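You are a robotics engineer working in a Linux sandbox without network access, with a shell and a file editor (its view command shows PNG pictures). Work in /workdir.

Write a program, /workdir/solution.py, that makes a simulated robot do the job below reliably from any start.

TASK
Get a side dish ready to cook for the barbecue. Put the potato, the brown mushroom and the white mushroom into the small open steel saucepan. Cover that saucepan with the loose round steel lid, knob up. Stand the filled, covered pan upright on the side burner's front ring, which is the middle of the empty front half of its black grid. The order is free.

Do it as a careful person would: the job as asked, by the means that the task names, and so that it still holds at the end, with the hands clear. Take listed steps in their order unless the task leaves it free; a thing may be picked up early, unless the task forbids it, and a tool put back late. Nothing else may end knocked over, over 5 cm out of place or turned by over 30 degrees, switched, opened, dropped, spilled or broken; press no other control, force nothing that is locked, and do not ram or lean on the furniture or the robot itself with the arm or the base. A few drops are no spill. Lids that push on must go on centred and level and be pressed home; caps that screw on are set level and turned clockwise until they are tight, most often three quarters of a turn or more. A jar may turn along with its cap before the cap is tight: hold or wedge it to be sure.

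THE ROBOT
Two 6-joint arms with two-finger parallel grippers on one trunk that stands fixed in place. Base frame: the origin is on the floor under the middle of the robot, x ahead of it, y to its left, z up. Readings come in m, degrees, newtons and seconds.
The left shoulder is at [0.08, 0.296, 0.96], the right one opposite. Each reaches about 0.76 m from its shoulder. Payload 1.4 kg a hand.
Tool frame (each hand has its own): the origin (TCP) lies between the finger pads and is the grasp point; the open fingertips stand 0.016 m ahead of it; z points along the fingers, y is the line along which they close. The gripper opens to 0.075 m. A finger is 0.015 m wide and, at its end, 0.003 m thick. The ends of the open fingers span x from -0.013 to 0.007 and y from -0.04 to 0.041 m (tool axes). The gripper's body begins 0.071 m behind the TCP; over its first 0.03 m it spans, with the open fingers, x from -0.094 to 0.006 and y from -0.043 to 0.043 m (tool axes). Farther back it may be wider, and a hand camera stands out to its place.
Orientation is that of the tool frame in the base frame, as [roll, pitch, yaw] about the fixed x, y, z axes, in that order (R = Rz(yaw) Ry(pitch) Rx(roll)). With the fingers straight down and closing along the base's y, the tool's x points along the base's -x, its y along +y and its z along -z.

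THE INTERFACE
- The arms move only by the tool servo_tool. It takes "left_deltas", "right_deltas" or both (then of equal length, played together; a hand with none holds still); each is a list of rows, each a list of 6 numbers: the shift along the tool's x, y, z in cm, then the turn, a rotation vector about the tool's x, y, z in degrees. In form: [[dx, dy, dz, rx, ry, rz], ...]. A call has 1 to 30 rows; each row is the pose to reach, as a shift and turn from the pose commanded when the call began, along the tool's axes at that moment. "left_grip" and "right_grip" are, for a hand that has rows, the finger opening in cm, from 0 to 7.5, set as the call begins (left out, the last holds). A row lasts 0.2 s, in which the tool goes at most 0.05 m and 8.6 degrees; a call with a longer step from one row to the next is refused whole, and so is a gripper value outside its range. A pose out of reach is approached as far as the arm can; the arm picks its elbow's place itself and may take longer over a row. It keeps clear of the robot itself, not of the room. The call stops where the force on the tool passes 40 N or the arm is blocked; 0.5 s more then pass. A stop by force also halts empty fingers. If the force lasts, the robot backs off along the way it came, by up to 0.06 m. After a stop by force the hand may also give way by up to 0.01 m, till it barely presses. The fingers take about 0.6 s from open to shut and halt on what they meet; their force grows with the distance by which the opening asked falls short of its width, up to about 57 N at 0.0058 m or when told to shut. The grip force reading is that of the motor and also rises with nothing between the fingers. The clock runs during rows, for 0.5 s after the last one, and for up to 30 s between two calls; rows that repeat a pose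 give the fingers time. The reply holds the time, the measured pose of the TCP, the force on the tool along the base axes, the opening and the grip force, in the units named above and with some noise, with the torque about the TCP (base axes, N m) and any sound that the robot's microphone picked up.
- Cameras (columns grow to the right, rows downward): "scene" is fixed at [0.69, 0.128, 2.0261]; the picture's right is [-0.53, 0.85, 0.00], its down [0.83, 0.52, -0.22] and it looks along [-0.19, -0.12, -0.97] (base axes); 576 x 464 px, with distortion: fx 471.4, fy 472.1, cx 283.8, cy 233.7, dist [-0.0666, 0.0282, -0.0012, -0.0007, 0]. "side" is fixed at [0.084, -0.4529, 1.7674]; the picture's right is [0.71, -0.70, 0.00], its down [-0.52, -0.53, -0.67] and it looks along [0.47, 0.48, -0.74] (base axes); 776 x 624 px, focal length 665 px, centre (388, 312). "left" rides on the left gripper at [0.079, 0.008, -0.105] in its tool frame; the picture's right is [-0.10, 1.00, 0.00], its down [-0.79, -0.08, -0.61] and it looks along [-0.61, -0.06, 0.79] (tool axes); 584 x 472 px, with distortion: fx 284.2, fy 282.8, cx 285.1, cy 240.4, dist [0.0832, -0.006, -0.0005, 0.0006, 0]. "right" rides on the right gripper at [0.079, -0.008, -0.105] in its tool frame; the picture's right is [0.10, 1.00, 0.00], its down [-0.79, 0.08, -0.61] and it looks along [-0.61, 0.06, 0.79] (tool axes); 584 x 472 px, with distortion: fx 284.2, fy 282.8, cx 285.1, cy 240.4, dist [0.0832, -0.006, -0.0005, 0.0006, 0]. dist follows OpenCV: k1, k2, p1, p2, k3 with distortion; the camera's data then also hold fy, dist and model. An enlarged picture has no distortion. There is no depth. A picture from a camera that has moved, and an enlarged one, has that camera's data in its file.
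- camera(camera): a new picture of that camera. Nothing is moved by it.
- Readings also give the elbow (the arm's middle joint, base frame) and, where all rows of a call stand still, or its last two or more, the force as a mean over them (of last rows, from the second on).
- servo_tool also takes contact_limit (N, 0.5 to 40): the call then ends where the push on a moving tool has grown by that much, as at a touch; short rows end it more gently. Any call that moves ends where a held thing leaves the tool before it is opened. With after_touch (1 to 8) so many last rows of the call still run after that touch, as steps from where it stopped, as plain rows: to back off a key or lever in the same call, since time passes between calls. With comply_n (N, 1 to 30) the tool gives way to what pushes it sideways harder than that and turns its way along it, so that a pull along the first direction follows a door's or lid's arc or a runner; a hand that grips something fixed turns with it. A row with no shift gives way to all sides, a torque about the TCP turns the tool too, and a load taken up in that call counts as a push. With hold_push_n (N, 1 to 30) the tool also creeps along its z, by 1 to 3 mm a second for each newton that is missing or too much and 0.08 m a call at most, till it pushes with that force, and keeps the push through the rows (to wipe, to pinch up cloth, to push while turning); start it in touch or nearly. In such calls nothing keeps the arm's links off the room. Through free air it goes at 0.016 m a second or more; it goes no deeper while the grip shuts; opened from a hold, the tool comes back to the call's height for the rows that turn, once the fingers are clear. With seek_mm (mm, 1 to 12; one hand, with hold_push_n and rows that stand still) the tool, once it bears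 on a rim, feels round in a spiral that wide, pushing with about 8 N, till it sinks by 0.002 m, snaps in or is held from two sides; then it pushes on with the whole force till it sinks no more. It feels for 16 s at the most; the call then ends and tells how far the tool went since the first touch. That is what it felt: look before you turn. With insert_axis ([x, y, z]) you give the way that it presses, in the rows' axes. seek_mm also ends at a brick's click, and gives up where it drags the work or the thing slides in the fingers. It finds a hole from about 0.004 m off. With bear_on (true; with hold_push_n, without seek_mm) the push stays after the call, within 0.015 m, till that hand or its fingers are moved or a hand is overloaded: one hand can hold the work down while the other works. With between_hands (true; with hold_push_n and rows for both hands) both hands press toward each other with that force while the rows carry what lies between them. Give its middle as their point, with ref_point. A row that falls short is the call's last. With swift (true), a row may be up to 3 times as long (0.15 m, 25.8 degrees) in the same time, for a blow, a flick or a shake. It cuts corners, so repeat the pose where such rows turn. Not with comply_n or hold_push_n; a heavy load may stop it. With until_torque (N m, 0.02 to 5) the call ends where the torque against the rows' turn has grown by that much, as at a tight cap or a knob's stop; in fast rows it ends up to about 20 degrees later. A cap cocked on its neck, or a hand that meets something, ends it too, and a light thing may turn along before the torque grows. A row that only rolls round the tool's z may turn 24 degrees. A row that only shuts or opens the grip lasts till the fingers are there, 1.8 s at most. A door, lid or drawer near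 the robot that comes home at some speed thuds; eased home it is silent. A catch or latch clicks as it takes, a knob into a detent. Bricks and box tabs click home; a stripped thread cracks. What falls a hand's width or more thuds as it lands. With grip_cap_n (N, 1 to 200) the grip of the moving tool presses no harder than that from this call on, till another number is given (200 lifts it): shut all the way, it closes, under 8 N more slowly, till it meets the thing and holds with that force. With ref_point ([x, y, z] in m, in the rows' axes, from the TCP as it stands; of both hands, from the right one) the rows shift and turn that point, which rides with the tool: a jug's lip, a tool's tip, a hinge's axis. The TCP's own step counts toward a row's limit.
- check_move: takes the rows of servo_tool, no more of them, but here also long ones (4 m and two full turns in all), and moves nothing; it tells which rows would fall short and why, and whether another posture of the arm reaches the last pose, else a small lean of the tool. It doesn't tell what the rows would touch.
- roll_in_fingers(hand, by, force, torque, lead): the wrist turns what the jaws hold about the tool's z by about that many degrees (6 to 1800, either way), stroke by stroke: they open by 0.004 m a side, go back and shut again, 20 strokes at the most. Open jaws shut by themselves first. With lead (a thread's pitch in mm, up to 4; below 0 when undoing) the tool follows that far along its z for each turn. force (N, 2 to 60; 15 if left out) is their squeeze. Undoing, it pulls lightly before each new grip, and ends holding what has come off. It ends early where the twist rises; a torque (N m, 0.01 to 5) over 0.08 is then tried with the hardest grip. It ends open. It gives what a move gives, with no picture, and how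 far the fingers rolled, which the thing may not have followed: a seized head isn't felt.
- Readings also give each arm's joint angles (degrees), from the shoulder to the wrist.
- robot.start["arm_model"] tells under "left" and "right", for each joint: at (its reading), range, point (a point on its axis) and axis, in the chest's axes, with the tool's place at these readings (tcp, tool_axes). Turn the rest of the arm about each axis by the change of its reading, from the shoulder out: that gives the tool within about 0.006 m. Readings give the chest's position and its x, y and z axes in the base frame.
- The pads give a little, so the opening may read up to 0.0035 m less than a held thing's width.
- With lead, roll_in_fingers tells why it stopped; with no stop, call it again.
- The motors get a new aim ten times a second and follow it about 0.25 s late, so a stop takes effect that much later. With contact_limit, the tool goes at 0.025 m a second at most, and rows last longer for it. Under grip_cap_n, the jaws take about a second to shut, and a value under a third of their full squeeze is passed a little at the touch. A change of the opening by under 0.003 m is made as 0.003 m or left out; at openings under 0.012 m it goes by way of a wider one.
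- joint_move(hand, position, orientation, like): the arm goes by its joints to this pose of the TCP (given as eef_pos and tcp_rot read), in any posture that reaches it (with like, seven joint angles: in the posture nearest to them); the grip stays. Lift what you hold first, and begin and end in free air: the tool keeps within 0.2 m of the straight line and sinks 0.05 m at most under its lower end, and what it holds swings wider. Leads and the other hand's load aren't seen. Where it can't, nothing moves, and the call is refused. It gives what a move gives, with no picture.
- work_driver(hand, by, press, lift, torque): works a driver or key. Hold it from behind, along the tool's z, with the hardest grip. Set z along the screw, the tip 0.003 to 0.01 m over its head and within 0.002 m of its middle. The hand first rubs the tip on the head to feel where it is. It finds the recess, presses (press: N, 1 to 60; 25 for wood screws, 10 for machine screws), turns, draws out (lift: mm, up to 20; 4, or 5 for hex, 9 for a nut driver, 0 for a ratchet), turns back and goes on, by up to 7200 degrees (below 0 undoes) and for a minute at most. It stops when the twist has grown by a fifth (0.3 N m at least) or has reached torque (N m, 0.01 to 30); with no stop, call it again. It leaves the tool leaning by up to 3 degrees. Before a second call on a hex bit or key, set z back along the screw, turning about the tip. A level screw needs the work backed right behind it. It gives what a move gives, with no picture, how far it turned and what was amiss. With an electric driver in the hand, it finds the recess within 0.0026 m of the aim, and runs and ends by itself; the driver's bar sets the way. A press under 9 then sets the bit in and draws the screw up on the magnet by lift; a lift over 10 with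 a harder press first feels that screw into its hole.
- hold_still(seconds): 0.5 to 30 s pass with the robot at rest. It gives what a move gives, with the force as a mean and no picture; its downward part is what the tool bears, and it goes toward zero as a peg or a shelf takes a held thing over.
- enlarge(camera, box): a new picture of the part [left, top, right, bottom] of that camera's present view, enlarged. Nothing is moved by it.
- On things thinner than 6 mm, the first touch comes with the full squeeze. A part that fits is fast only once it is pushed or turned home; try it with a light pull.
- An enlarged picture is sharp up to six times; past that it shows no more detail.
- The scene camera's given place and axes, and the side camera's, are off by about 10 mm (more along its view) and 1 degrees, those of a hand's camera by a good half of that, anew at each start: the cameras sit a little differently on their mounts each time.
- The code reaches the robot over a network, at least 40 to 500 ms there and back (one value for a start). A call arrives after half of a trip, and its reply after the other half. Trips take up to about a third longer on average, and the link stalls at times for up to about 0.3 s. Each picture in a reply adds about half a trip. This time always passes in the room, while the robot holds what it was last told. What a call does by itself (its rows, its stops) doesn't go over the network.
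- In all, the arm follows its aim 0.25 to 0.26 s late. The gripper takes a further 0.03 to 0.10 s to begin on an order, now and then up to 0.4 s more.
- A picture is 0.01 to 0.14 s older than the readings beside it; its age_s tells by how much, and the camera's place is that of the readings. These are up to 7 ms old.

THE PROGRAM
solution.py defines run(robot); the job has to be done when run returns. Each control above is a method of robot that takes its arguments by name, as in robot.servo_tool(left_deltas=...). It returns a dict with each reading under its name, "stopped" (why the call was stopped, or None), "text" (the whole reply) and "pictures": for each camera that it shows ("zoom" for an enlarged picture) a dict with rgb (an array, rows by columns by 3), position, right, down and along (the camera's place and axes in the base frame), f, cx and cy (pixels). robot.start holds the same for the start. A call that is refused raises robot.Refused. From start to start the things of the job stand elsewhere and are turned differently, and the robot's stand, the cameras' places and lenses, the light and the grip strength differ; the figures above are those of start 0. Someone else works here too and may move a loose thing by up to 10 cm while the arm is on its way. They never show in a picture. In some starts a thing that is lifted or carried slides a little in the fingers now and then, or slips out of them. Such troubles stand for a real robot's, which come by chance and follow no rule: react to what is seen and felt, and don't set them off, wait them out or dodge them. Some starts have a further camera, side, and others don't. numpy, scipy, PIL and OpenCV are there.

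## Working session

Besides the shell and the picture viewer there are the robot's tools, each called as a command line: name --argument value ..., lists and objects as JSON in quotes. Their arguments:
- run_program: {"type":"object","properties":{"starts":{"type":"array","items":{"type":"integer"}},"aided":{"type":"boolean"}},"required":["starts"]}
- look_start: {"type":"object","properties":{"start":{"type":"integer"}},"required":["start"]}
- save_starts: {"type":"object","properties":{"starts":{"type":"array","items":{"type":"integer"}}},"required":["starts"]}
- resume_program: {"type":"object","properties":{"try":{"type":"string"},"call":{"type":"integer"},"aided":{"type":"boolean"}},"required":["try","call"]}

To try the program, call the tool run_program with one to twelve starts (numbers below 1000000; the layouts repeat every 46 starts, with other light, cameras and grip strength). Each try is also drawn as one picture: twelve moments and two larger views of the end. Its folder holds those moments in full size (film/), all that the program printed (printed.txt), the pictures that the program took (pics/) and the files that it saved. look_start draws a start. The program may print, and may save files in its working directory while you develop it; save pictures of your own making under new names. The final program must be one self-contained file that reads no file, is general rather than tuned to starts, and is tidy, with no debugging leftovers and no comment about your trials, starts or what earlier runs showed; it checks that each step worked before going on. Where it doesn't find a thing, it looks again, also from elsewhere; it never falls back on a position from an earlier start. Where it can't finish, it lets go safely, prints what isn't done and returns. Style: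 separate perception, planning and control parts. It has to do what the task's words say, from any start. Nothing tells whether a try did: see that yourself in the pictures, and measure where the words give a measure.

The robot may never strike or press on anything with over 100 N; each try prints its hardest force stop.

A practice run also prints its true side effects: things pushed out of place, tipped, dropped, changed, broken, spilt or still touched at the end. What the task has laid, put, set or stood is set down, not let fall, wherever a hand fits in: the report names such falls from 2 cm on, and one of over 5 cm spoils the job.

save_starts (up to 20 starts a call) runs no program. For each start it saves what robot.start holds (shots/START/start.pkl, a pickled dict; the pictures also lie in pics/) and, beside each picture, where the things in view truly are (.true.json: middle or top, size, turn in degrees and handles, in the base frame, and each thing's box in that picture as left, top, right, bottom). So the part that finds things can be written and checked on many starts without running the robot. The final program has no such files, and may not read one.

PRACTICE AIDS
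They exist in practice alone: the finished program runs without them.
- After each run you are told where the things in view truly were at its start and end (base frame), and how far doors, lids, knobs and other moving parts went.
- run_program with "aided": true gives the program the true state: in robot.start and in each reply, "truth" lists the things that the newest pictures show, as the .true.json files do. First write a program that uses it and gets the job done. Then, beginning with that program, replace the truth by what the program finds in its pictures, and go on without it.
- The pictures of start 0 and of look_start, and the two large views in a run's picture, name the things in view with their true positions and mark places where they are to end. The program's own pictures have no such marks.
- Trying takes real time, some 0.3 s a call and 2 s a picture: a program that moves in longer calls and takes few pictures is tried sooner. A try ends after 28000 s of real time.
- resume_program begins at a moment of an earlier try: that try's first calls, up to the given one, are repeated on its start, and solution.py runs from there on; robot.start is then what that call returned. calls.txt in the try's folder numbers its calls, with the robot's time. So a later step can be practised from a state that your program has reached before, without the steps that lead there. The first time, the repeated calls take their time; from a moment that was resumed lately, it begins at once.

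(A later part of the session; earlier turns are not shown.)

```bash
cd /workdir && ls && wc -l src/*.py && cat solution.py && ls runs | tail -30
```

```text
dev
pics
runs
shots
solution.py
src
start0
   191 src/a_geometry.py
   431 src/b_shapes.py
   334 src/c_vision.py
   325 src/d_world.py
   361 src/e_planning.py
   142 src/f_control.py
   366 src/g_job.py
  2150 total
import sys; sys.path.insert(0,'/workdir/dev')
from wrap import *
def run(robot): guarded(robot,sol.run)
070_start81
070_start94
071_start6
072_start6
073_start6
074_start100
074_start138
074_start141
074_start142
074_start143
074_start144
074_start145
074_start147
074_start148
074_start6
074_start61
074_start74
075_start145
076_start145
076_start147
076_start149
076_start151
076_start152
076_start154
076_start155
076_start156
076_start158
076_start160
076_start161
076_start163
```

```bash
cd /workdir && cat src/f_control.py
```

```text
# ----------------------------------------------------------------------------------------------
# Control: an arm that follows poses, allowing for its joint errors, friction and sag
# ----------------------------------------------------------------------------------------------

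class Arm:
    """Joints are as read; with offsets added they are the true ones, and bias is what the command adds."""
    MOST_ROWS, MOST_BIAS = 30, 18 * MM

    def __init__(self, robot, hand):
        self.robot, self.hand = robot, hand
        self.offsets, self.bias = np.zeros(6), np.zeros(6)
        self.load = self.grip = None
        self.weight, self.weight_point = 0.0, np.zeros(3)
        self.note(robot.start)
        self.command = self.joints

    def note(self, reply):
        self.reading = shift(*reply[f"{self.hand}_eef_pos"])
        self.reading[:3, :3] = Rotation.from_euler("xyz", reply[f"{self.hand}_tcp_rot"], degrees=True).as_matrix()
        self.joints = solve_joints(self.hand, self.reading, least_bend=0)[0]
        self.opening, self.pressure = reply[f"{self.hand}_gripper_width"], reply[f"{self.hand}_grip_force"]
        self.posture = reply[f"{self.hand}_joint angles"]

    @property
    def pose(self):
        return forward(self.hand, self.joints + self.offsets)

    def commands_for(self, poses):
        joints = solve_joints(self.hand, poses)[0] - self.offsets
        commands = joints - sag(self.hand, joints, self.weight_point, self.weight) + self.bias
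        return np.clip(commands, JOINT_LOW + 1.5 * DEG, JOINT_HIGH - 1.5 * DEG)

    def send(self, commands, opening=None, **options):
        """One call that runs through joint commands."""
        relative = inverse(forward(self.hand, self.command)) @ forward(self.hand, commands)
        turns = Rotation.from_matrix(relative[:, :3, :3]).as_rotvec(degrees=True)
        options[f"{self.hand}_deltas"] = np.column_stack([100 * relative[:, :3, 3], turns]).tolist()
        if opening is not None:
            options[f"{self.hand}_grip"] = float(np.clip(100 * opening, 0, 7.5))
        reply = self.robot.servo_tool(**options)
        self.note(reply)
        if reply["stopped"] or "out of reach" in reply["text"]:
            self.bias = np.zeros(6)
            self.command = self.commands_for(self.pose)
            self.anchor()
            raise Contact(f"the {self.hand} arm was stopped")
        self.command = commands[-1]

    def follow(self, poses, speed=0.11, at_once=False):
        """Moves smoothly through true poses at up to that speed, or at once: in a single call."""
        way = np.vstack([np.linspace(self.command, self.commands_for(poses[0]), 8), self.commands_for(poses[1:])])
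        frames = forward(self.hand, way)
        steps = np.array([change_between(*pair) for pair in zip(frames, frames[1:])])
        rows = np.r_[0, np.cumsum(np.maximum(norm(steps[:, :3]), 0.25 * norm(steps[:, 3:])) / (0.2 * speed) + 1e-6)]
        calls = 1 if at_once else int(np.ceil(rows[-1] / 22))
        count = min(int(np.ceil(1.25 * rows[-1] / calls)) + 2, self.MOST_ROWS)
        paces = np.minimum(np.minimum(np.arange(count), np.arange(count)[::-1]) + 0.7, 0.2 * count + 1)
        for call in range(calls):
            stops = (call + np.cumsum(paces) / paces.sum()) / calls * rows[-1]
            self.send(resampled(way, np.interp(stops, rows, np.arange(len(way)))))

    def move(self, pose, speed=0.06):
        self.follow(between(self.pose, pose, np.linspace(0, 1, 12)), speed)

    def settle(self, pose, tolerance=2 * MM, tries=3):
        """Adds to the command until the hand rests at the pose, unless something is in its way."""
        for _ in range(tries):
            start, error = self.pose, change_between(self.pose, pose)[:3]
            if gap_between(start, pose) < tolerance:
                break
            missing = solve_joints(self.hand, pose)[0] - self.joints - self.offsets
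            bias = self.bias + self.command + 0.8 * missing - self.commands_for(pose)
            size = gap_between(self.reading, forward(self.hand, self.joints + bias))
            self.bias = bias * self.MOST_BIAS / max(size, self.MOST_BIAS)
            self.send(np.linspace(self.command, self.commands_for(pose), 4)[1:])
            if norm(error) > 0.011 and change_between(start, self.pose)[:3] @ unit(error) < 0.0015:
                self.relax(self.weight)
                raise Contact(f"the {self.hand} hand has met something")

    def relax(self, weight=0.0):
        """Takes away all push and pull but that for a weight, so that the hand stays where it is."""
        self.weight, self.bias = weight, np.zeros(6)
        self.move(self.pose, 0.03)

    def lower_weight(self, pose):
        """Goes down to a pose, or as far as the load lets it, and leaves the weight to what is under it."""
        self.weight, self.bias = 0.0, np.zeros(6)
        with contextlib.suppress(Contact):
            self.move(pose, 0.02)
            self.relax()

    def set_fingers(self, opening, force=200.0):
        """The next move begins without bias. A stop does no harm here, since the arm is to stand still anyway."""
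        self.bias = np.zeros(6)
        with contextlib.suppress(Contact):
            self.send(self.command[None], opening, grip_cap_n=force)

    def open_fingers(self, opening):
        """Gives the order again where a stop has halted the fingers."""
        enough = min(self.opening, opening - 5 * MM) + 2 * MM
        for _ in range(3):
            self.set_fingers(opening)
            if self.opening > enough:
                break

    def wait(self, seconds=0.5):
        self.note(self.robot.hold_still(seconds=seconds))

    def presses(self, force):
        """Whether the fingers press harder than that; a reading that is near it is taken thrice."""
        readings = [self.pressure]
        while abs(readings[0] - force) < 0.7 and len(readings) < 3:
            self.wait()
            readings.append(self.pressure)
        return np.mean(readings) > force

    def pinch(self, width):
        """Closes lightly on a soft thing that is at most so wide, in tries that each end a little narrower.

        A fine order given in touch can squeeze hard, so each try opens first and ends with the smallest step.
        """
        free = width
        while free > 0.7 * width:
            self.set_fingers(free + 6.5 * MM)
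            self.set_fingers(free + 2 * MM)
            self.set_fingers(self.opening - 2.2 * MM)
            if self.presses(1.5):
                break
            free = min(free - 0.2 * MM, self.opening)

    def anchor(self):
        """Makes the robot's commanded pose equal to the one kept here, with the elbow bent the same way."""
        pose = forward(self.hand, self.command)
        angles = Rotation.from_matrix(pose[:3, :3]).as_euler("xyz", degrees=True)
        posture = [*self.posture[:3], float(self.command[2] / DEG), *self.posture[4:]]
        try:
            self.note(self.robot.joint_move(hand=self.hand, position=pose[:3, 3].tolist(),
                                            orientation=angles.tolist(), like=posture))
        except self.robot.Refused:
            self.command = self.joints
```

```bash
cd /workdir && cat src/g_job.py
```

```text
class Worker:
    """One hand at work: it takes things up and sets them down, guided by the cameras."""
    LOOKOUT = np.array([0, -20, 90, 82, 0, 0]) * DEG
    WORST_COST, HEAVY, SLACK = 150, 5.0, 0.45

    def __init__(self, world, hand):
        self.world, self.hand, self.arm = world, hand, world.arms[hand]
        self.way_out, self.opening, self.place_kind = None, Gripper.WIDE, None
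        self.awake = self.at_rest = self.alarmed = False

    def get_ready(self):
        if not self.awake:
            self.wake()
        elif not self.at_rest:
            self.recover()

    def wake(self):
        """Brings the hand up to its lookout and calibrates its camera."""
        arm, world = self.arm, self.world
        world.calibrate_mount(self.hand, world.robot.start["pictures"][self.hand])
        if arm.pose[2, 3] < 0.97:
            arm.move(drawn_back(self.hand, arm.pose, 0.02, 0.985 - arm.pose[2, 3]), 0.12)
        self.park()
        world.calibrate_mount(self.hand, world.robot.camera(camera=self.hand)["pictures"][self.hand])
        self.awake = True

    def way(self, start, end):
        arm, world = self.arm, self.world
        load = world.things.get(arm.load)
        return plan_way(self.hand, start, end, round(arm.opening, 2), world.standing(), load, arm.grip)[1]

    def park(self, swing=0.0):
        self.arm.bias, self.way_out, self.at_rest = np.zeros(6), None, False
        self.arm.follow(self.way(self.arm.pose, forward(self.hand, self.LOOKOUT + [swing, 0, 0, 0, 0, 0])))
        self.arm.anchor()
        self.at_rest = True

    def step_aside(self, angle):
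        """Swings the arm outward about its base, so that it hides other things and sees other things."""
        arm, swing = self.arm, angle if self.hand == "left" else -angle
        if not arm.load:
            self.park(swing)
        elif arm.weight < self.HEAVY:
            base = shift(*ARM_BASE[self.hand])
            high = lifted(self.hand, arm.pose, 0.01, max(COUNTER + 0.19 - arm.pose[2, 3], 0))
            arm.move(high)
            arm.follow(base @ turn("z", np.linspace(0, swing, 12)) @ inverse(base) @ high)

    def watch(self, name, overhead=False):
        """Corrects the estimates round a thing. A doubt of the hand's camera alone is heeded once."""
        close = self.world.look_at(name, self.hand)
        above = self.world.look_at(name, "scene") if overhead or close is False else None
        if above is False or close is False and above is None and not self.alarmed:
            self.alarmed = True
            raise Trouble(f"the {name} is not where it was")

    def revise(self, family, row):
        cost, row = replan(family, row)
        if cost > self.WORST_COST:
            raise Trouble(f"the {family.name} cannot be moved as planned")
        return row

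    def go(self, pose, speed=0.05):
        self.arm.move(pose, speed)
        self.arm.settle(pose)

    def holds(self, name):
        """Whether the fingers press on something of the thing's width."""
        return 0.68 < self.arm.opening / self.world[name].width < 1.25 and self.arm.presses(self.SLACK)

    def approach(self, family, row):
        """Brings the hand to the thing in stages, with a look after each; returns the revised row."""
        arm, name = self.arm, family.name

        def stage(fraction):
            target, stand_off = family.poses(row[None])
            return between(stand_off[0], target[0], [fraction])[0]

        self.opening, self.at_rest = family.opening, False
        arm.set_fingers(self.opening)
        way = self.way(arm.pose, stage(0))
        arm.follow(way[:max(np.argmax(norm(way[:, :3, 3] - way[-1, :3, 3]) < 0.08), 2)])
        self.watch(name, overhead=True)
        row = self.revise(family, row)
        arm.follow(self.way(arm.pose, stage(0)))
        arm.settle(stage(0))
        self.watch(name, overhead=True)
        row = self.revise(family, row)
        self.way_out = stage(0)
        for fraction in (0.5, 1):
            self.go(stage(fraction))
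            self.watch(name)
        arm.settle(stage(1))
        return row

    def slide(self, slide, row):
        arm, world = self.arm, self.world
        row = self.approach(slide, row)
        pull = slide.pulls(row[None])[0]
        nip, stand_off = (poses[0] for poses in slide.poses(row[None]))
        arm.set_fingers(0, slide.SQUEEZE)
        if not 0.005 < arm.opening < 0.022:
            raise Trouble("the fingers did not close on the lid")
        world.put(world["lid"].at(pull @ world["lid"].pose), spread(10, 1, 1, 3))
        self.way_out = None
        arm.move(pull @ nip, 0.04)
        arm.set_fingers(self.opening)
        arm.move(pull @ stand_off)
        self.park()

    def transfer(self, transfer, row):
        row, self.place_kind = self.approach(transfer, row), type(transfer.place)
        self.grip(transfer.name)
        self.deliver(transfer.place, transfer.split(row)[1])

    def deliver(self, place, row=None):
        self.at_rest = False
        self.set_down(place, self.carry_to(place, row))
        self.park()
        self.alarmed = False

    def grip(self, name):
        """Closes the fingers, which centres the thing between them."""
        arm, world, thing = self.arm, self.world, self.world[name]
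        if thing.soft_width:
            arm.pinch(thing.soft_width)
        else:
            arm.set_fingers(0, thing.squeeze)
        if not self.holds(name):
            raise Trouble(f"the fingers did not close on the {name}")
        grip = inverse(arm.pose) @ thing.pose
        held_point = min(carry(grip, thing.grip_points(np.linspace(0, 1, 21))), key=norm)
        arm.grip, arm.load = shift(0, -held_point[1], 0) @ grip, name
        world.belief.reset(name, 2.5 * thing.creep)
        world.look_at(name, self.hand)

    def carry_to(self, place, row):
        """Lifts the thing and takes it to the entry of its place; a heavy one without a halt."""
        arm, thing = self.arm, self.world[self.arm.load]
        cost, row = plan(place) if row is None else replan(place, row)
        if cost > 4:
            cost, row = min((cost, row), plan(place), key=lambda option: option[0])
        if cost > self.WORST_COST:
            raise Trouble(f"the {thing.name} cannot be set down as it is held")
        heavy = thing.weight > self.HEAVY
        clear = lifted(self.hand, arm.pose, 0.005, 0.065 if heavy else 0.035)
        way = self.way(clear, place.poses(row[None])[1][0])
        arm.weight, arm.weight_point = thing.weight, carry(arm.grip, thing.weight_point[None])[0]
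        self.way_out = None
        self.world.belief.loosen(thing.name, 1.5 * thing.creep)
        arm.follow(np.vstack([between(arm.pose, clear, np.linspace(0, 0.9, 8)), way]), at_once=heavy)
        return row

    def set_down(self, place, row):
        """Lowers the thing in stages, with a look before each; a heavy one is let go only once it stands."""
        arm, world, name = self.arm, self.world, self.arm.load
        heavy = arm.weight > self.HEAVY

        def stage(fraction):
            release, entry = place.poses(row[None])
            return between(entry[0], release[0], [fraction])[0]

        with contextlib.suppress(*[Contact] * heavy):
            for fraction in (0, 0.45, 0.75) if heavy else (0, 0.5, 0.85, 1):
                if not self.holds(name):
                    raise Trouble(f"the {name} has slipped out")
                self.watch(place.base, overhead=fraction == 0 or not isinstance(place, IntoPan))
                row = self.revise(place, row)
                self.way_out = stage(0)
                self.go(stage(fraction), 0.04)
        self.watch(place.base, overhead=not isinstance(place, IntoPan))
        if heavy:
            arm.lower_weight(stage(1))
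        else:
            arm.settle(stage(1))
        self.way_out = place.exits(arm.pose, stage(0))
        self.opening = max(place.opening, arm.opening + place.LOOSENING)
        self.let_go(place.rest_level(world[name].pose))
        arm.move(self.way_out)

    def let_go(self, level):
        """Opens the fingers; the thing is expected at that level under them."""
        arm, world = self.arm, self.world
        thing = world[arm.load].tumbled()
        arm.load, arm.weight = None, 0.0
        world.put(thing.resting(*thing.position[:2], heading(thing.pose), level - thing.rest_height), thing.unrest)
        if world.knows("saucepan"):
            world.stow_vegetables()
        arm.open_fingers(self.opening)

    def recover(self):
        """After trouble: finds out whether the hand still holds its thing, and backs away."""
        arm, world = self.arm, self.world
        if arm.load:
            thing = world[arm.load]
            arm.wait(1.5)
            if not self.holds(thing.name):
                self.let_go(world.floor_under(thing) + thing.rest_height)
        else:
            arm.relax()
            arm.open_fingers(self.opening)
        way_out, self.way_out = self.way_out, None
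        if way_out is not None:
            arm.move(way_out)
        if not arm.load:
            self.park()
        self.at_rest = True

    def put_away(self):
        """Frees the hand: it sets its thing on the counter, or else lowers it where it is."""
        arm, world = self.arm, self.world
        if arm.load:
            try:
                self.deliver(OnCounter(world, self.hand, arm.load))
            except (Trouble, world.robot.Refused):
                self.recover()
        if arm.load:
            thing = world[arm.load]
            level = world.floor_under(thing) + thing.rest_height
            arm.lower_weight(raised(arm.pose, level - thing.position[2]))
            self.way_out = arm.pose @ shift(0, 0, -0.06)
            self.let_go(level)
            self.recover()


# ----------------------------------------------------------------------------------------------
# The job
# ----------------------------------------------------------------------------------------------

class Job:
    MOST_STEPS, MOST_FAILURES = 26, 6
    GOOD_COST, FAIR_COST, POOR_COST = 4, 8, 30
    LID_REACH = 0.62

    def __init__(self, robot):
        self.world = World(robot, {hand: Arm(robot, hand) for hand in HANDS})
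        self.workers = {hand: Worker(self.world, hand) for hand in HANDS}
        self.troubles = (Trouble, robot.Refused)
        self.easings = {"potato": 1, "lid": 4}

    def survey(self):
        """Finds all things; where one is not found, the arms step aside and the hands' cameras help."""
        world, fresh = self.world, not self.world.knows("saucepan")
        for thing in world.standing("side burner"):
            world.belief.loosen(thing.name, spread(2, 0, 0, 2))
        for angle in np.array([0, 25, -20]) * DEG:
            if angle:
                for worker in self.workers.values():
                    worker.step_aside(angle)
            world.search("scene")
            if world.is_standing("saucepan"):
                world.inspect_pan()
            for hand in HANDS:
                if angle and world.unknown():
                    world.search(hand)
            if not world.unknown():
                break
        else:
            raise Trouble("not found: " + ", ".join(world.unknown()))
        verdicts = [world.look_at("saucepan", hand) for hand in HANDS if fresh]
        if False in verdicts and True not in verdicts and not world.refuted:
            world.refute("saucepan")
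            raise Trouble("the hands' cameras do not see the saucepan")

    def open_steps(self):
        """What is not done yet, in order: each thing with the kind of its place.

        The pan travels without its loose lid, unless the ring is too far for the lid to be laid on there.
        """
        world = self.world
        steps = [("potato", PotatoIntoPan), ("brown mushroom", MushroomIntoPan), ("white mushroom", MushroomIntoPan),
                 ("saucepan", OnRing), ("lid", OnPan)]
        done = list(world.riders)
        if world.knows("side burner"):
            ring = world["side burner"].ring
            if norm(ring - ARM_BASE[nearest_hand(ring)]) > self.LID_REACH:
                steps[-2:] = steps[-1], steps[-2]
            if world.is_standing("saucepan") and norm(world["saucepan"].position - ring) < 0.02:
                done.append("saucepan")
        return [(name, place_kind) for name, place_kind in steps if name not in done]

    def best_transfer(self, steps):
        """The cost, the row and the family of the best way to do one of some steps; the nearer hand comes first.

        What no hand can take all the way to the pan is laid down for the hand that is nearer to the pan.
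        """
        world, options = self.world, []

        def consider(hand, name, place_kind, bearable_cost):
            if all(option[0] > bearable_cost for option in options):
                transfer = Transfer(world, hand, name, place_kind)
                options.append((*plan(transfer), transfer))

        for name, place_kind in steps:
            distances = {hand: norm(world[name].position - ARM_BASE[hand]) for hand in HANDS}
            for rank, hand in enumerate(sorted(HANDS, key=distances.get)):
                if rank == 0 or distances[hand] < 0.8:
                    consider(hand, name, place_kind, self.GOOD_COST)
        for name, _ in steps:
            giver = nearest_hand(world[name].position)
            if giver != nearest_hand(world["saucepan"].position):
                consider(giver, name, ForOtherHand, self.POOR_COST)
        return min(options, key=lambda option: option[0])

    def ease(self, name, hand, cost):
        """Slides a far lid nearer, or lays an awkward potato better; tells whether it did."""
        worker = self.workers[hand]
        if not self.easings.get(name) or self.world.floor_under(self.world[name]) > COUNTER:
            return False
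        if name == "lid" and cost > self.GOOD_COST:
            family, act = Slide(self.world, hand), worker.slide
        elif name == "potato" and cost > self.FAIR_COST:
            family, act = Transfer(self.world, hand, name, OnCounter), worker.transfer
        else:
            return False
        easing_cost, row = plan(family)
        if easing_cost < cost:
            act(family, row)
            self.easings[name] -= 1
        return easing_cost < cost

    def do_next(self, steps):
        for hand, worker in self.workers.items():
            name = worker.arm.load
            if name:
                return worker.deliver(worker.place_kind(self.world, hand, name))
        cost, row, transfer = self.best_transfer([step for step in steps if step[1] is steps[0][1]])
        if not self.ease(transfer.name, transfer.hand, cost):
            if cost > Worker.WORST_COST:
                raise Trouble(f"the {transfer.name} is out of reach")
            self.workers[transfer.hand].transfer(transfer, row)

    def run(self):
        failures = 0
        for _ in range(self.MOST_STEPS):
            try:
                for worker in self.workers.values():
                    worker.get_ready()
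                self.survey()
                if not self.open_steps():
                    print("Done: the filled and covered saucepan stands on the front ring.")
                    return
                self.do_next(self.open_steps())
                failures = 0
            except self.troubles as trouble:
                print(f"Trouble: {trouble}.")
                failures += 1
            if failures == self.MOST_FAILURES:
                break
        self.give_up()

    def give_up(self):
        for worker in self.workers.values():
            for action in (worker.get_ready, worker.put_away):
                try:
                    action()
                except self.troubles as trouble:
                    print(f"Trouble: {trouble}.")
        for name, place_kind in self.open_steps():
            print(f"Not done: the {name} is not {place_kind.words}.")


def run(robot):
    Job(robot).run()
```

```bash
cd /workdir && cat src/d_world.py
```

```text
# ----------------------------------------------------------------------------------------------
# Perception: where the things and the hands are
# ----------------------------------------------------------------------------------------------

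class Belief:
    """The joint covariance of six error terms for each camera, arm and thing."""

    def __init__(self, names):
        self.slots = {name: 6 * k + np.arange(6) for k, name in enumerate(names)}
        self.covariance = np.eye(6 * len(names))

    def rows(self, names):
        return np.concatenate([self.slots[name] for name in names])

    def of(self, names):
        return self.covariance[np.ix_(self.rows(names), self.rows(names))]

    def loosen(self, name, deviations):
        self.covariance[self.slots[name], self.slots[name]] += np.square(deviations)

    def reset(self, name, deviations):
        self.covariance[self.slots[name]] = self.covariance[:, self.slots[name]] = 0
        self.loosen(name, deviations)

    def absorb(self, names, fit):
        """Takes in a fit of some errors and returns what follows from it for all of them."""
        prior = self.of(names)
        gain = np.linalg.solve(prior, self.covariance[self.rows(names)]).T
        self.covariance -= gain @ (prior - fit.covariance) @ gain.T
        changes = gain @ fit.parameters
        return {name: changes[slot] for name, slot in self.slots.items()}


class World:
    """The best estimate of the things' poses, of the arms' joint errors and of the cameras' mounts.

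    Riders are the things in the pan and the lid that closes it; their poses are kept in the pan's frame.
    """
    JOINT_ERROR = np.array([0.6, 1.2, 1.6, 2.2, 2.0, 2.2]) * DEG
    JOINT_PLAY = np.array([0.3, 0.4, 0.6, 0.6, 0.5, 0.5]) * DEG
    WORK_AREA, JUST_FOUND = ((0.3, -0.8), (1.1, 0.7)), spread(50, 0.5, 0.2, 5)
    LEAST_SEEN, FOUND_SUPPORT = 20, 0.55
    LEAST_SUPPORT = {"scene": 0.40, "left": 0.35, "right": 0.35}

    def __init__(self, robot, arms):
        self.robot, self.arms, self.things = robot, arms, make_things()
        self.belief = Belief(["scene", *HANDS, *self.things])
        self.belief.reset("scene", spread(10, 16, 0.8, 0.8))
        self.scene = Picture.from_reply(robot.start["pictures"]["scene"])
        self.mounts, self.last_joints, self.riders, self.refuted = {}, {}, {}, []
        for hand in HANDS:
            self.belief.reset(hand, self.JOINT_ERROR)

    def __getitem__(self, name):
        if name in self.riders:
            return self.things[name].at(self["saucepan"].pose @ self.riders[name])
        for arm in self.arms.values():
            if arm.load == name:
                return self.things[name].at(arm.pose @ arm.grip)
        return self.things[name]

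    def knows(self, name):
        """Whether a thing has a known place of its own."""
        return self.things[name].pose is not None

    def unknown(self):
        return [name for name in self.things if not self.knows(name) and name not in self.riders]

    def is_standing(self, name):
        return self.knows(name) and all(arm.load != name for arm in self.arms.values())

    def contents(self):
        return [self[name] for name in self.riders if name != "lid"]

    def standing(self, *without):
        """The things whose places are known and that no hand holds."""
        names = [name for name in self.things if self.is_standing(name) and name not in without]
        return [self[name] for name in names] + (self.contents() if "saucepan" in names else [])

    def floor_under(self, thing):
        """The level at which a thing would come to rest if it were let go."""
        if thing.name != "saucepan" and self.knows("saucepan") and self["saucepan"].holds(thing):
            return self["saucepan"].position[2] + (Pan.HEIGHT if thing.name == "lid" else Pan.FLOOR)
        return self["side burner"].floor_under(thing.position)

    def room_for(self, thing, poses):
        """How far a thing at these poses on the counter would be from the other things and from the edges."""
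        points = carry(poses, thing.hull)
        return np.minimum(clearance(points, self.standing(thing.name, "side burner")),
                          self["side burner"].from_edges(points).min(axis=-1))

    def put(self, thing, deviations):
        self.forget(thing.name)
        self.things[thing.name] = thing
        self.belief.reset(thing.name, deviations)

    def forget(self, name):
        self.things[name] = self.things[name].at(None)
        self.riders.pop(name, None)
        if name == "lid":
            self.things["saucepan"].lid = None

    def refute(self, name):
        """Forgets a thing's place, and holds it against finding the thing there again."""
        self.refuted.append(self[name])
        self.forget(name)

    def stow(self, thing):
        """From now on the thing goes wherever the pan goes."""
        self.forget(thing.name)
        self.riders[thing.name] = inverse(self["saucepan"].pose) @ thing.pose
        if thing.name == "lid":
            self.things["saucepan"].lid = thing.at(self.riders["lid"])

    def stow_vegetables(self):
        for name, thing in list(self.things.items()):
            if isinstance(thing, Vegetable) and self.is_standing(name) and self["saucepan"].holds(thing):
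                self.stow(thing)

    def calibrate_mount(self, hand, data):
        """Finds the camera's true place on the hand from the outline of the fingers; the best result is kept."""
        arm, picture = self.arms[hand], Picture.from_reply(data)
        nominal = inverse(arm.reading) @ picture.pose
        fitter = OutlineFit(picture, [Fingers(arm.opening)], lambda change: [inverse(nudged(nominal, change))],
                            np.diag(spread(5, 5, 0.5, 0.5) ** 2))
        along = np.r_[nominal[:3, 2], 0, 0, 0]
        fit = max((fitter.search(start=depth * MM * along) for depth in (-10, 0, 10)), key=lambda fit: fit.score)
        if fit.support[0] > self.mounts.get(hand, (None, -1))[1]:
            self.mounts[hand] = nudged(nominal, fit.parameters), fit.support[0]

    def eye(self, camera):
        return self.scene.pose if camera == "scene" else self.arms[camera].pose @ self.mounts[camera][0]

    def take(self, camera, around=None, half_width=0.17):
        """A new picture, enlarged round a point if one is given, with its camera's best known pose."""
        if around is None:
            picture = Picture.from_reply(self.robot.camera(camera=camera)["pictures"][camera])
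        else:
            half = half_width * self.scene.focal[0] / norm(around - self.scene.pose[:3, 3])
            middle = np.clip(self.scene.project(around), half, self.scene.size - half)
            box = [int(edge) for edge in (*(middle - half), *(middle + half))]
            picture = Picture.from_reply(self.robot.enlarge(camera=camera, box=box)["pictures"]["zoom"])
        picture.pose, picture.magnified = self.eye(camera), around is not None
        for hand, arm in self.arms.items():
            for part in Gripper.convex_parts(arm.opening):
                picture.hide(carry(arm.pose, part), 2 * MM if hand == camera else 6 * MM)
            if hand != camera:
                centres, radii = Gripper.body_balls()
                balls = [*zip(carry(arm.pose, centres), radii), *zip(*arm_balls(hand, arm.joints + arm.offsets))]
                for centre, radius in balls:
                    picture.hide(centre[None], radius + 6 * MM)
        return picture

    def fit(self, picture, camera, names, screens):
        """The errors of a camera, of the arms and of things that best explain a picture; and their names."""
        holders = {arm.load: hand for hand, arm in self.arms.items() if arm.load in names}
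        hands = [hand for hand in HANDS if hand == camera or hand in holders.values()]
        slots = ["scene"] * (camera == "scene") + hands + names

        def placing(errors):
            errors = dict(zip(slots, errors.reshape(-1, 6)))
            tools = {hand: forward(hand, self.arms[hand].joints + self.arms[hand].offsets + errors[hand])
                     for hand in hands}
            eye = inverse(nudged(picture.pose, errors[camera]) if camera == "scene"
                          else tools[camera] @ self.mounts[camera][0])
            return [eye @ (tools[holders[name]] @ slipped(self.arms[holders[name]].grip, errors[name])
                           if name in holders else nudged(self.things[name].pose, errors[name])) for name in names]

        things, screens = [self.things[name] for name in names], [self[name] for name in screens]
        return OutlineFit(picture, things, placing, self.belief.of(slots), screens).search(), slots

    def match(self, picture, camera, least_supports, screens):
        """Tells of each thing in good view whether it is near its place; if all are, the fit is taken in."""
        names = list(least_supports)
        fit, slots = self.fit(picture, camera, names, [name for name in screens if name not in names])
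        verdicts = {name: bool(support >= least_supports[name])
                    for name, seen, support in zip(names, fit.seen, fit.support) if seen >= self.LEAST_SEEN}
        if all(verdicts.values()):
            self.apply(self.belief.absorb(slots, fit))
            picture.pose = self.eye(camera)
        return verdicts

    def seek(self, picture, camera, name, screens):
        """The verdict on a thing that fits poorly; a wider search is taken in where it does clearly better."""
        near_support = self.fit(picture, camera, [name], [other for other in screens if other != name])[0].support[0]
        firm = self.belief.covariance.copy()
        strayed = np.minimum(spread(10, 3, 3, 10), 3 * self[name].unrest)
        self.belief.loosen(name, strayed if self.is_standing(name) else 5 * self[name].creep)
        if camera in HANDS:
            self.belief.loosen(camera, self.JOINT_ERROR / 2)
        if self.match(picture, camera, {name: max(self.FOUND_SUPPORT, near_support + 0.15)}, screens).get(name):
            return True
        self.belief.covariance = firm
        return self.match(picture, camera, {name: self.LEAST_SUPPORT[camera]}, screens).get(name)

    def correct(self, picture, camera, names, sought):
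        """Corrects the estimates by a picture and gives the verdicts; more is asked of sought things."""
        for hand, arm in self.arms.items():
            travel = np.abs(arm.joints - self.last_joints.get(hand, 0)).max()
            self.last_joints[hand] = arm.joints
            self.belief.loosen(hand, self.JOINT_PLAY * np.clip(travel / (15 * DEG), 0.4 * (hand == camera), 1.3))
            if arm.load:
                self.belief.loosen(arm.load, self[arm.load].creep)
        names = [name for name in names if self.knows(name) and picture.shows(picture.outline(self[name])[0]).any()]
        for name in names:
            self.belief.loosen(name, spread(0.5, 0, 0, 0.2))
        asked = {name: self.FOUND_SUPPORT if name in sought else self.LEAST_SUPPORT[camera] for name in names}
        verdicts = {}
        while asked and not all((verdicts := self.match(picture, camera, asked, names)).values()):
            asked = {name: support for name, support in asked.items() if verdicts.get(name, True)}
        for name in names:
            if name not in asked:
                verdicts[name] = name in sought and self.seek(picture, camera, name, names)
        return verdicts

    def apply(self, changes):
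        self.scene.pose = nudged(self.scene.pose, changes["scene"])
        for name, thing in self.things.items():
            if self.knows(name):
                self.things[name] = thing.at(nudged(thing.pose, changes[name]))
        for hand, arm in self.arms.items():
            arm.offsets = arm.offsets + changes[hand]
            if arm.load:
                arm.grip = slipped(arm.grip, changes[arm.load])

    def look_at(self, name, camera):
        """Looks at a thing and its neighbours. Tells whether it is still there, or None if it is out of sight."""
        spot, sought = self[name].spot, [name] + [arm.load for arm in self.arms.values()]
        names = [other for other in self.things if self.knows(other) and (
            camera == "scene" if other == "side burner" else other in sought or norm(self[other].position - spot) < 0.2)]
        return self.correct(self.take(camera, spot if camera == "scene" else None), camera, names, sought).get(name)

    def find_burner(self, picture, camera):
        view = picture.from_above(*self.WORK_AREA, 1.5 * MM)
        for place in likely_places(view, self.things["side burner"], lambda place: True, 1):
            support, burner = fit_place(picture, at_front_end(picture, fit_place(picture, place)[1]))
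            if support > self.FOUND_SUPPORT:
                self.put(burner, self.JUST_FOUND)
                self.match(picture, camera, {"side burner": 0}, [])

    def find(self, picture):
        """Searches a picture for loose things whose places are not known, and enters those that it finds."""
        view = picture.from_above(*self.WORK_AREA, 1.5 * MM)
        burner, others = self["side burner"], self.standing("side burner")

        def allowed(place):
            return (burner.is_work_area(place.position) and place.shows_in(picture)
                    and not any(place.overlaps(other) for other in others))

        def rated(place):
            """Any outline finds some edges on the grid."""
            floor = burner.floor_under(place.position)
            merit, place = rate_place(picture, view, place, floor, others)
            refuted = sum(old.name == place.name and norm(old.position - place.position) < 0.03 for old in self.refuted)
            return merit - 0.15 * (floor > COUNTER) - 0.1 * refuted, place

        options = []
        for name in self.unknown():
            fits = map(rated, likely_places(view, self.things[name], allowed, 6 if name == "saucepan" else 3))
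            options.append([(0, None)] + [(merit, place) for merit, place in fits if merit > self.FOUND_SUPPORT])
        for choice in sorted(itertools.product(*options), key=lambda choice: -sum(merit for merit, _ in choice)):
            places = [place for _, place in choice if place]
            if not any(one.overlaps(other) for one, other in itertools.combinations(places, 2)):
                for place in places:
                    self.put(place, self.JUST_FOUND)
                return

    def check_handle(self, picture):
        """Turns the pan to where its handle shows; the farther that is, the clearer it has to show."""
        merit, pan = along_handle(picture, self["saucepan"])
        angle = abs(wrap(heading(pan.pose) - heading(self["saucepan"].pose)))
        if angle > 3 * DEG and merit > (0.12 if angle < 20 * DEG else 0.2):
            self.things["saucepan"] = pan
            self.belief.loosen("saucepan", spread(2, 0, 0, 1))

    def search(self, camera):
        """Checks the known things in a new picture and searches it for the others.

        A missing pan is sought together with its lid, since one can be taken for the other.
        """
        picture, names = self.take(camera), list(self.things)
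        if camera == "scene":
            for name, there in self.correct(picture, camera, names, names).items():
                if not there and name != "side burner" and self.is_standing(name):
                    self.refute(name)
            if self.is_standing("saucepan"):
                self.check_handle(picture)
            elif "saucepan" in self.unknown() and self.is_standing("lid"):
                self.forget("lid")
        if not self.knows("side burner"):
            self.find_burner(picture, camera)
        if self.knows("side burner") and self.unknown():
            self.find(picture)
            if not self.knows("saucepan") and "lid" in self.riders:
                self.forget("lid")
                self.find(picture)
            self.correct(picture, camera, names if camera == "scene" else names[1:], names)

    def inspect_pan(self):
        """Looks closely from above, to see how the lid sits on the pan or else what lies in it."""
        laid_on = self.is_standing("lid") and self["saucepan"].holds(self["lid"])
        covered = laid_on or "lid" in self.riders
        expected = [] if covered else self.contents()
        for thing in expected:
            self.put(thing, thing.unrest)
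        self.belief.loosen("saucepan", spread(0 if covered else 4, 0, 0, 0))
        picture, names = self.take("scene", self["saucepan"].position), list(self.things)
        verdicts = self.correct(picture, "scene", names, names)
        unseen = [thing for thing in expected if verdicts.get(thing.name) is False]
        if covered and any(thing.brown and thing.shows_in(picture) for thing in self.contents()):
            self.forget("lid")
        elif laid_on and self["saucepan"].is_closed_by(self["lid"]):
            self.stow(self["lid"])
        for thing in unseen:
            self.forget(thing.name)
        if self.unknown():
            self.find(self.take("scene"))
        for thing in unseen:
            if not self.knows(thing.name):
                self.stow(thing)
        self.stow_vegetables()
        if verdicts.get("saucepan") is False:
            self.refute("saucepan")
```

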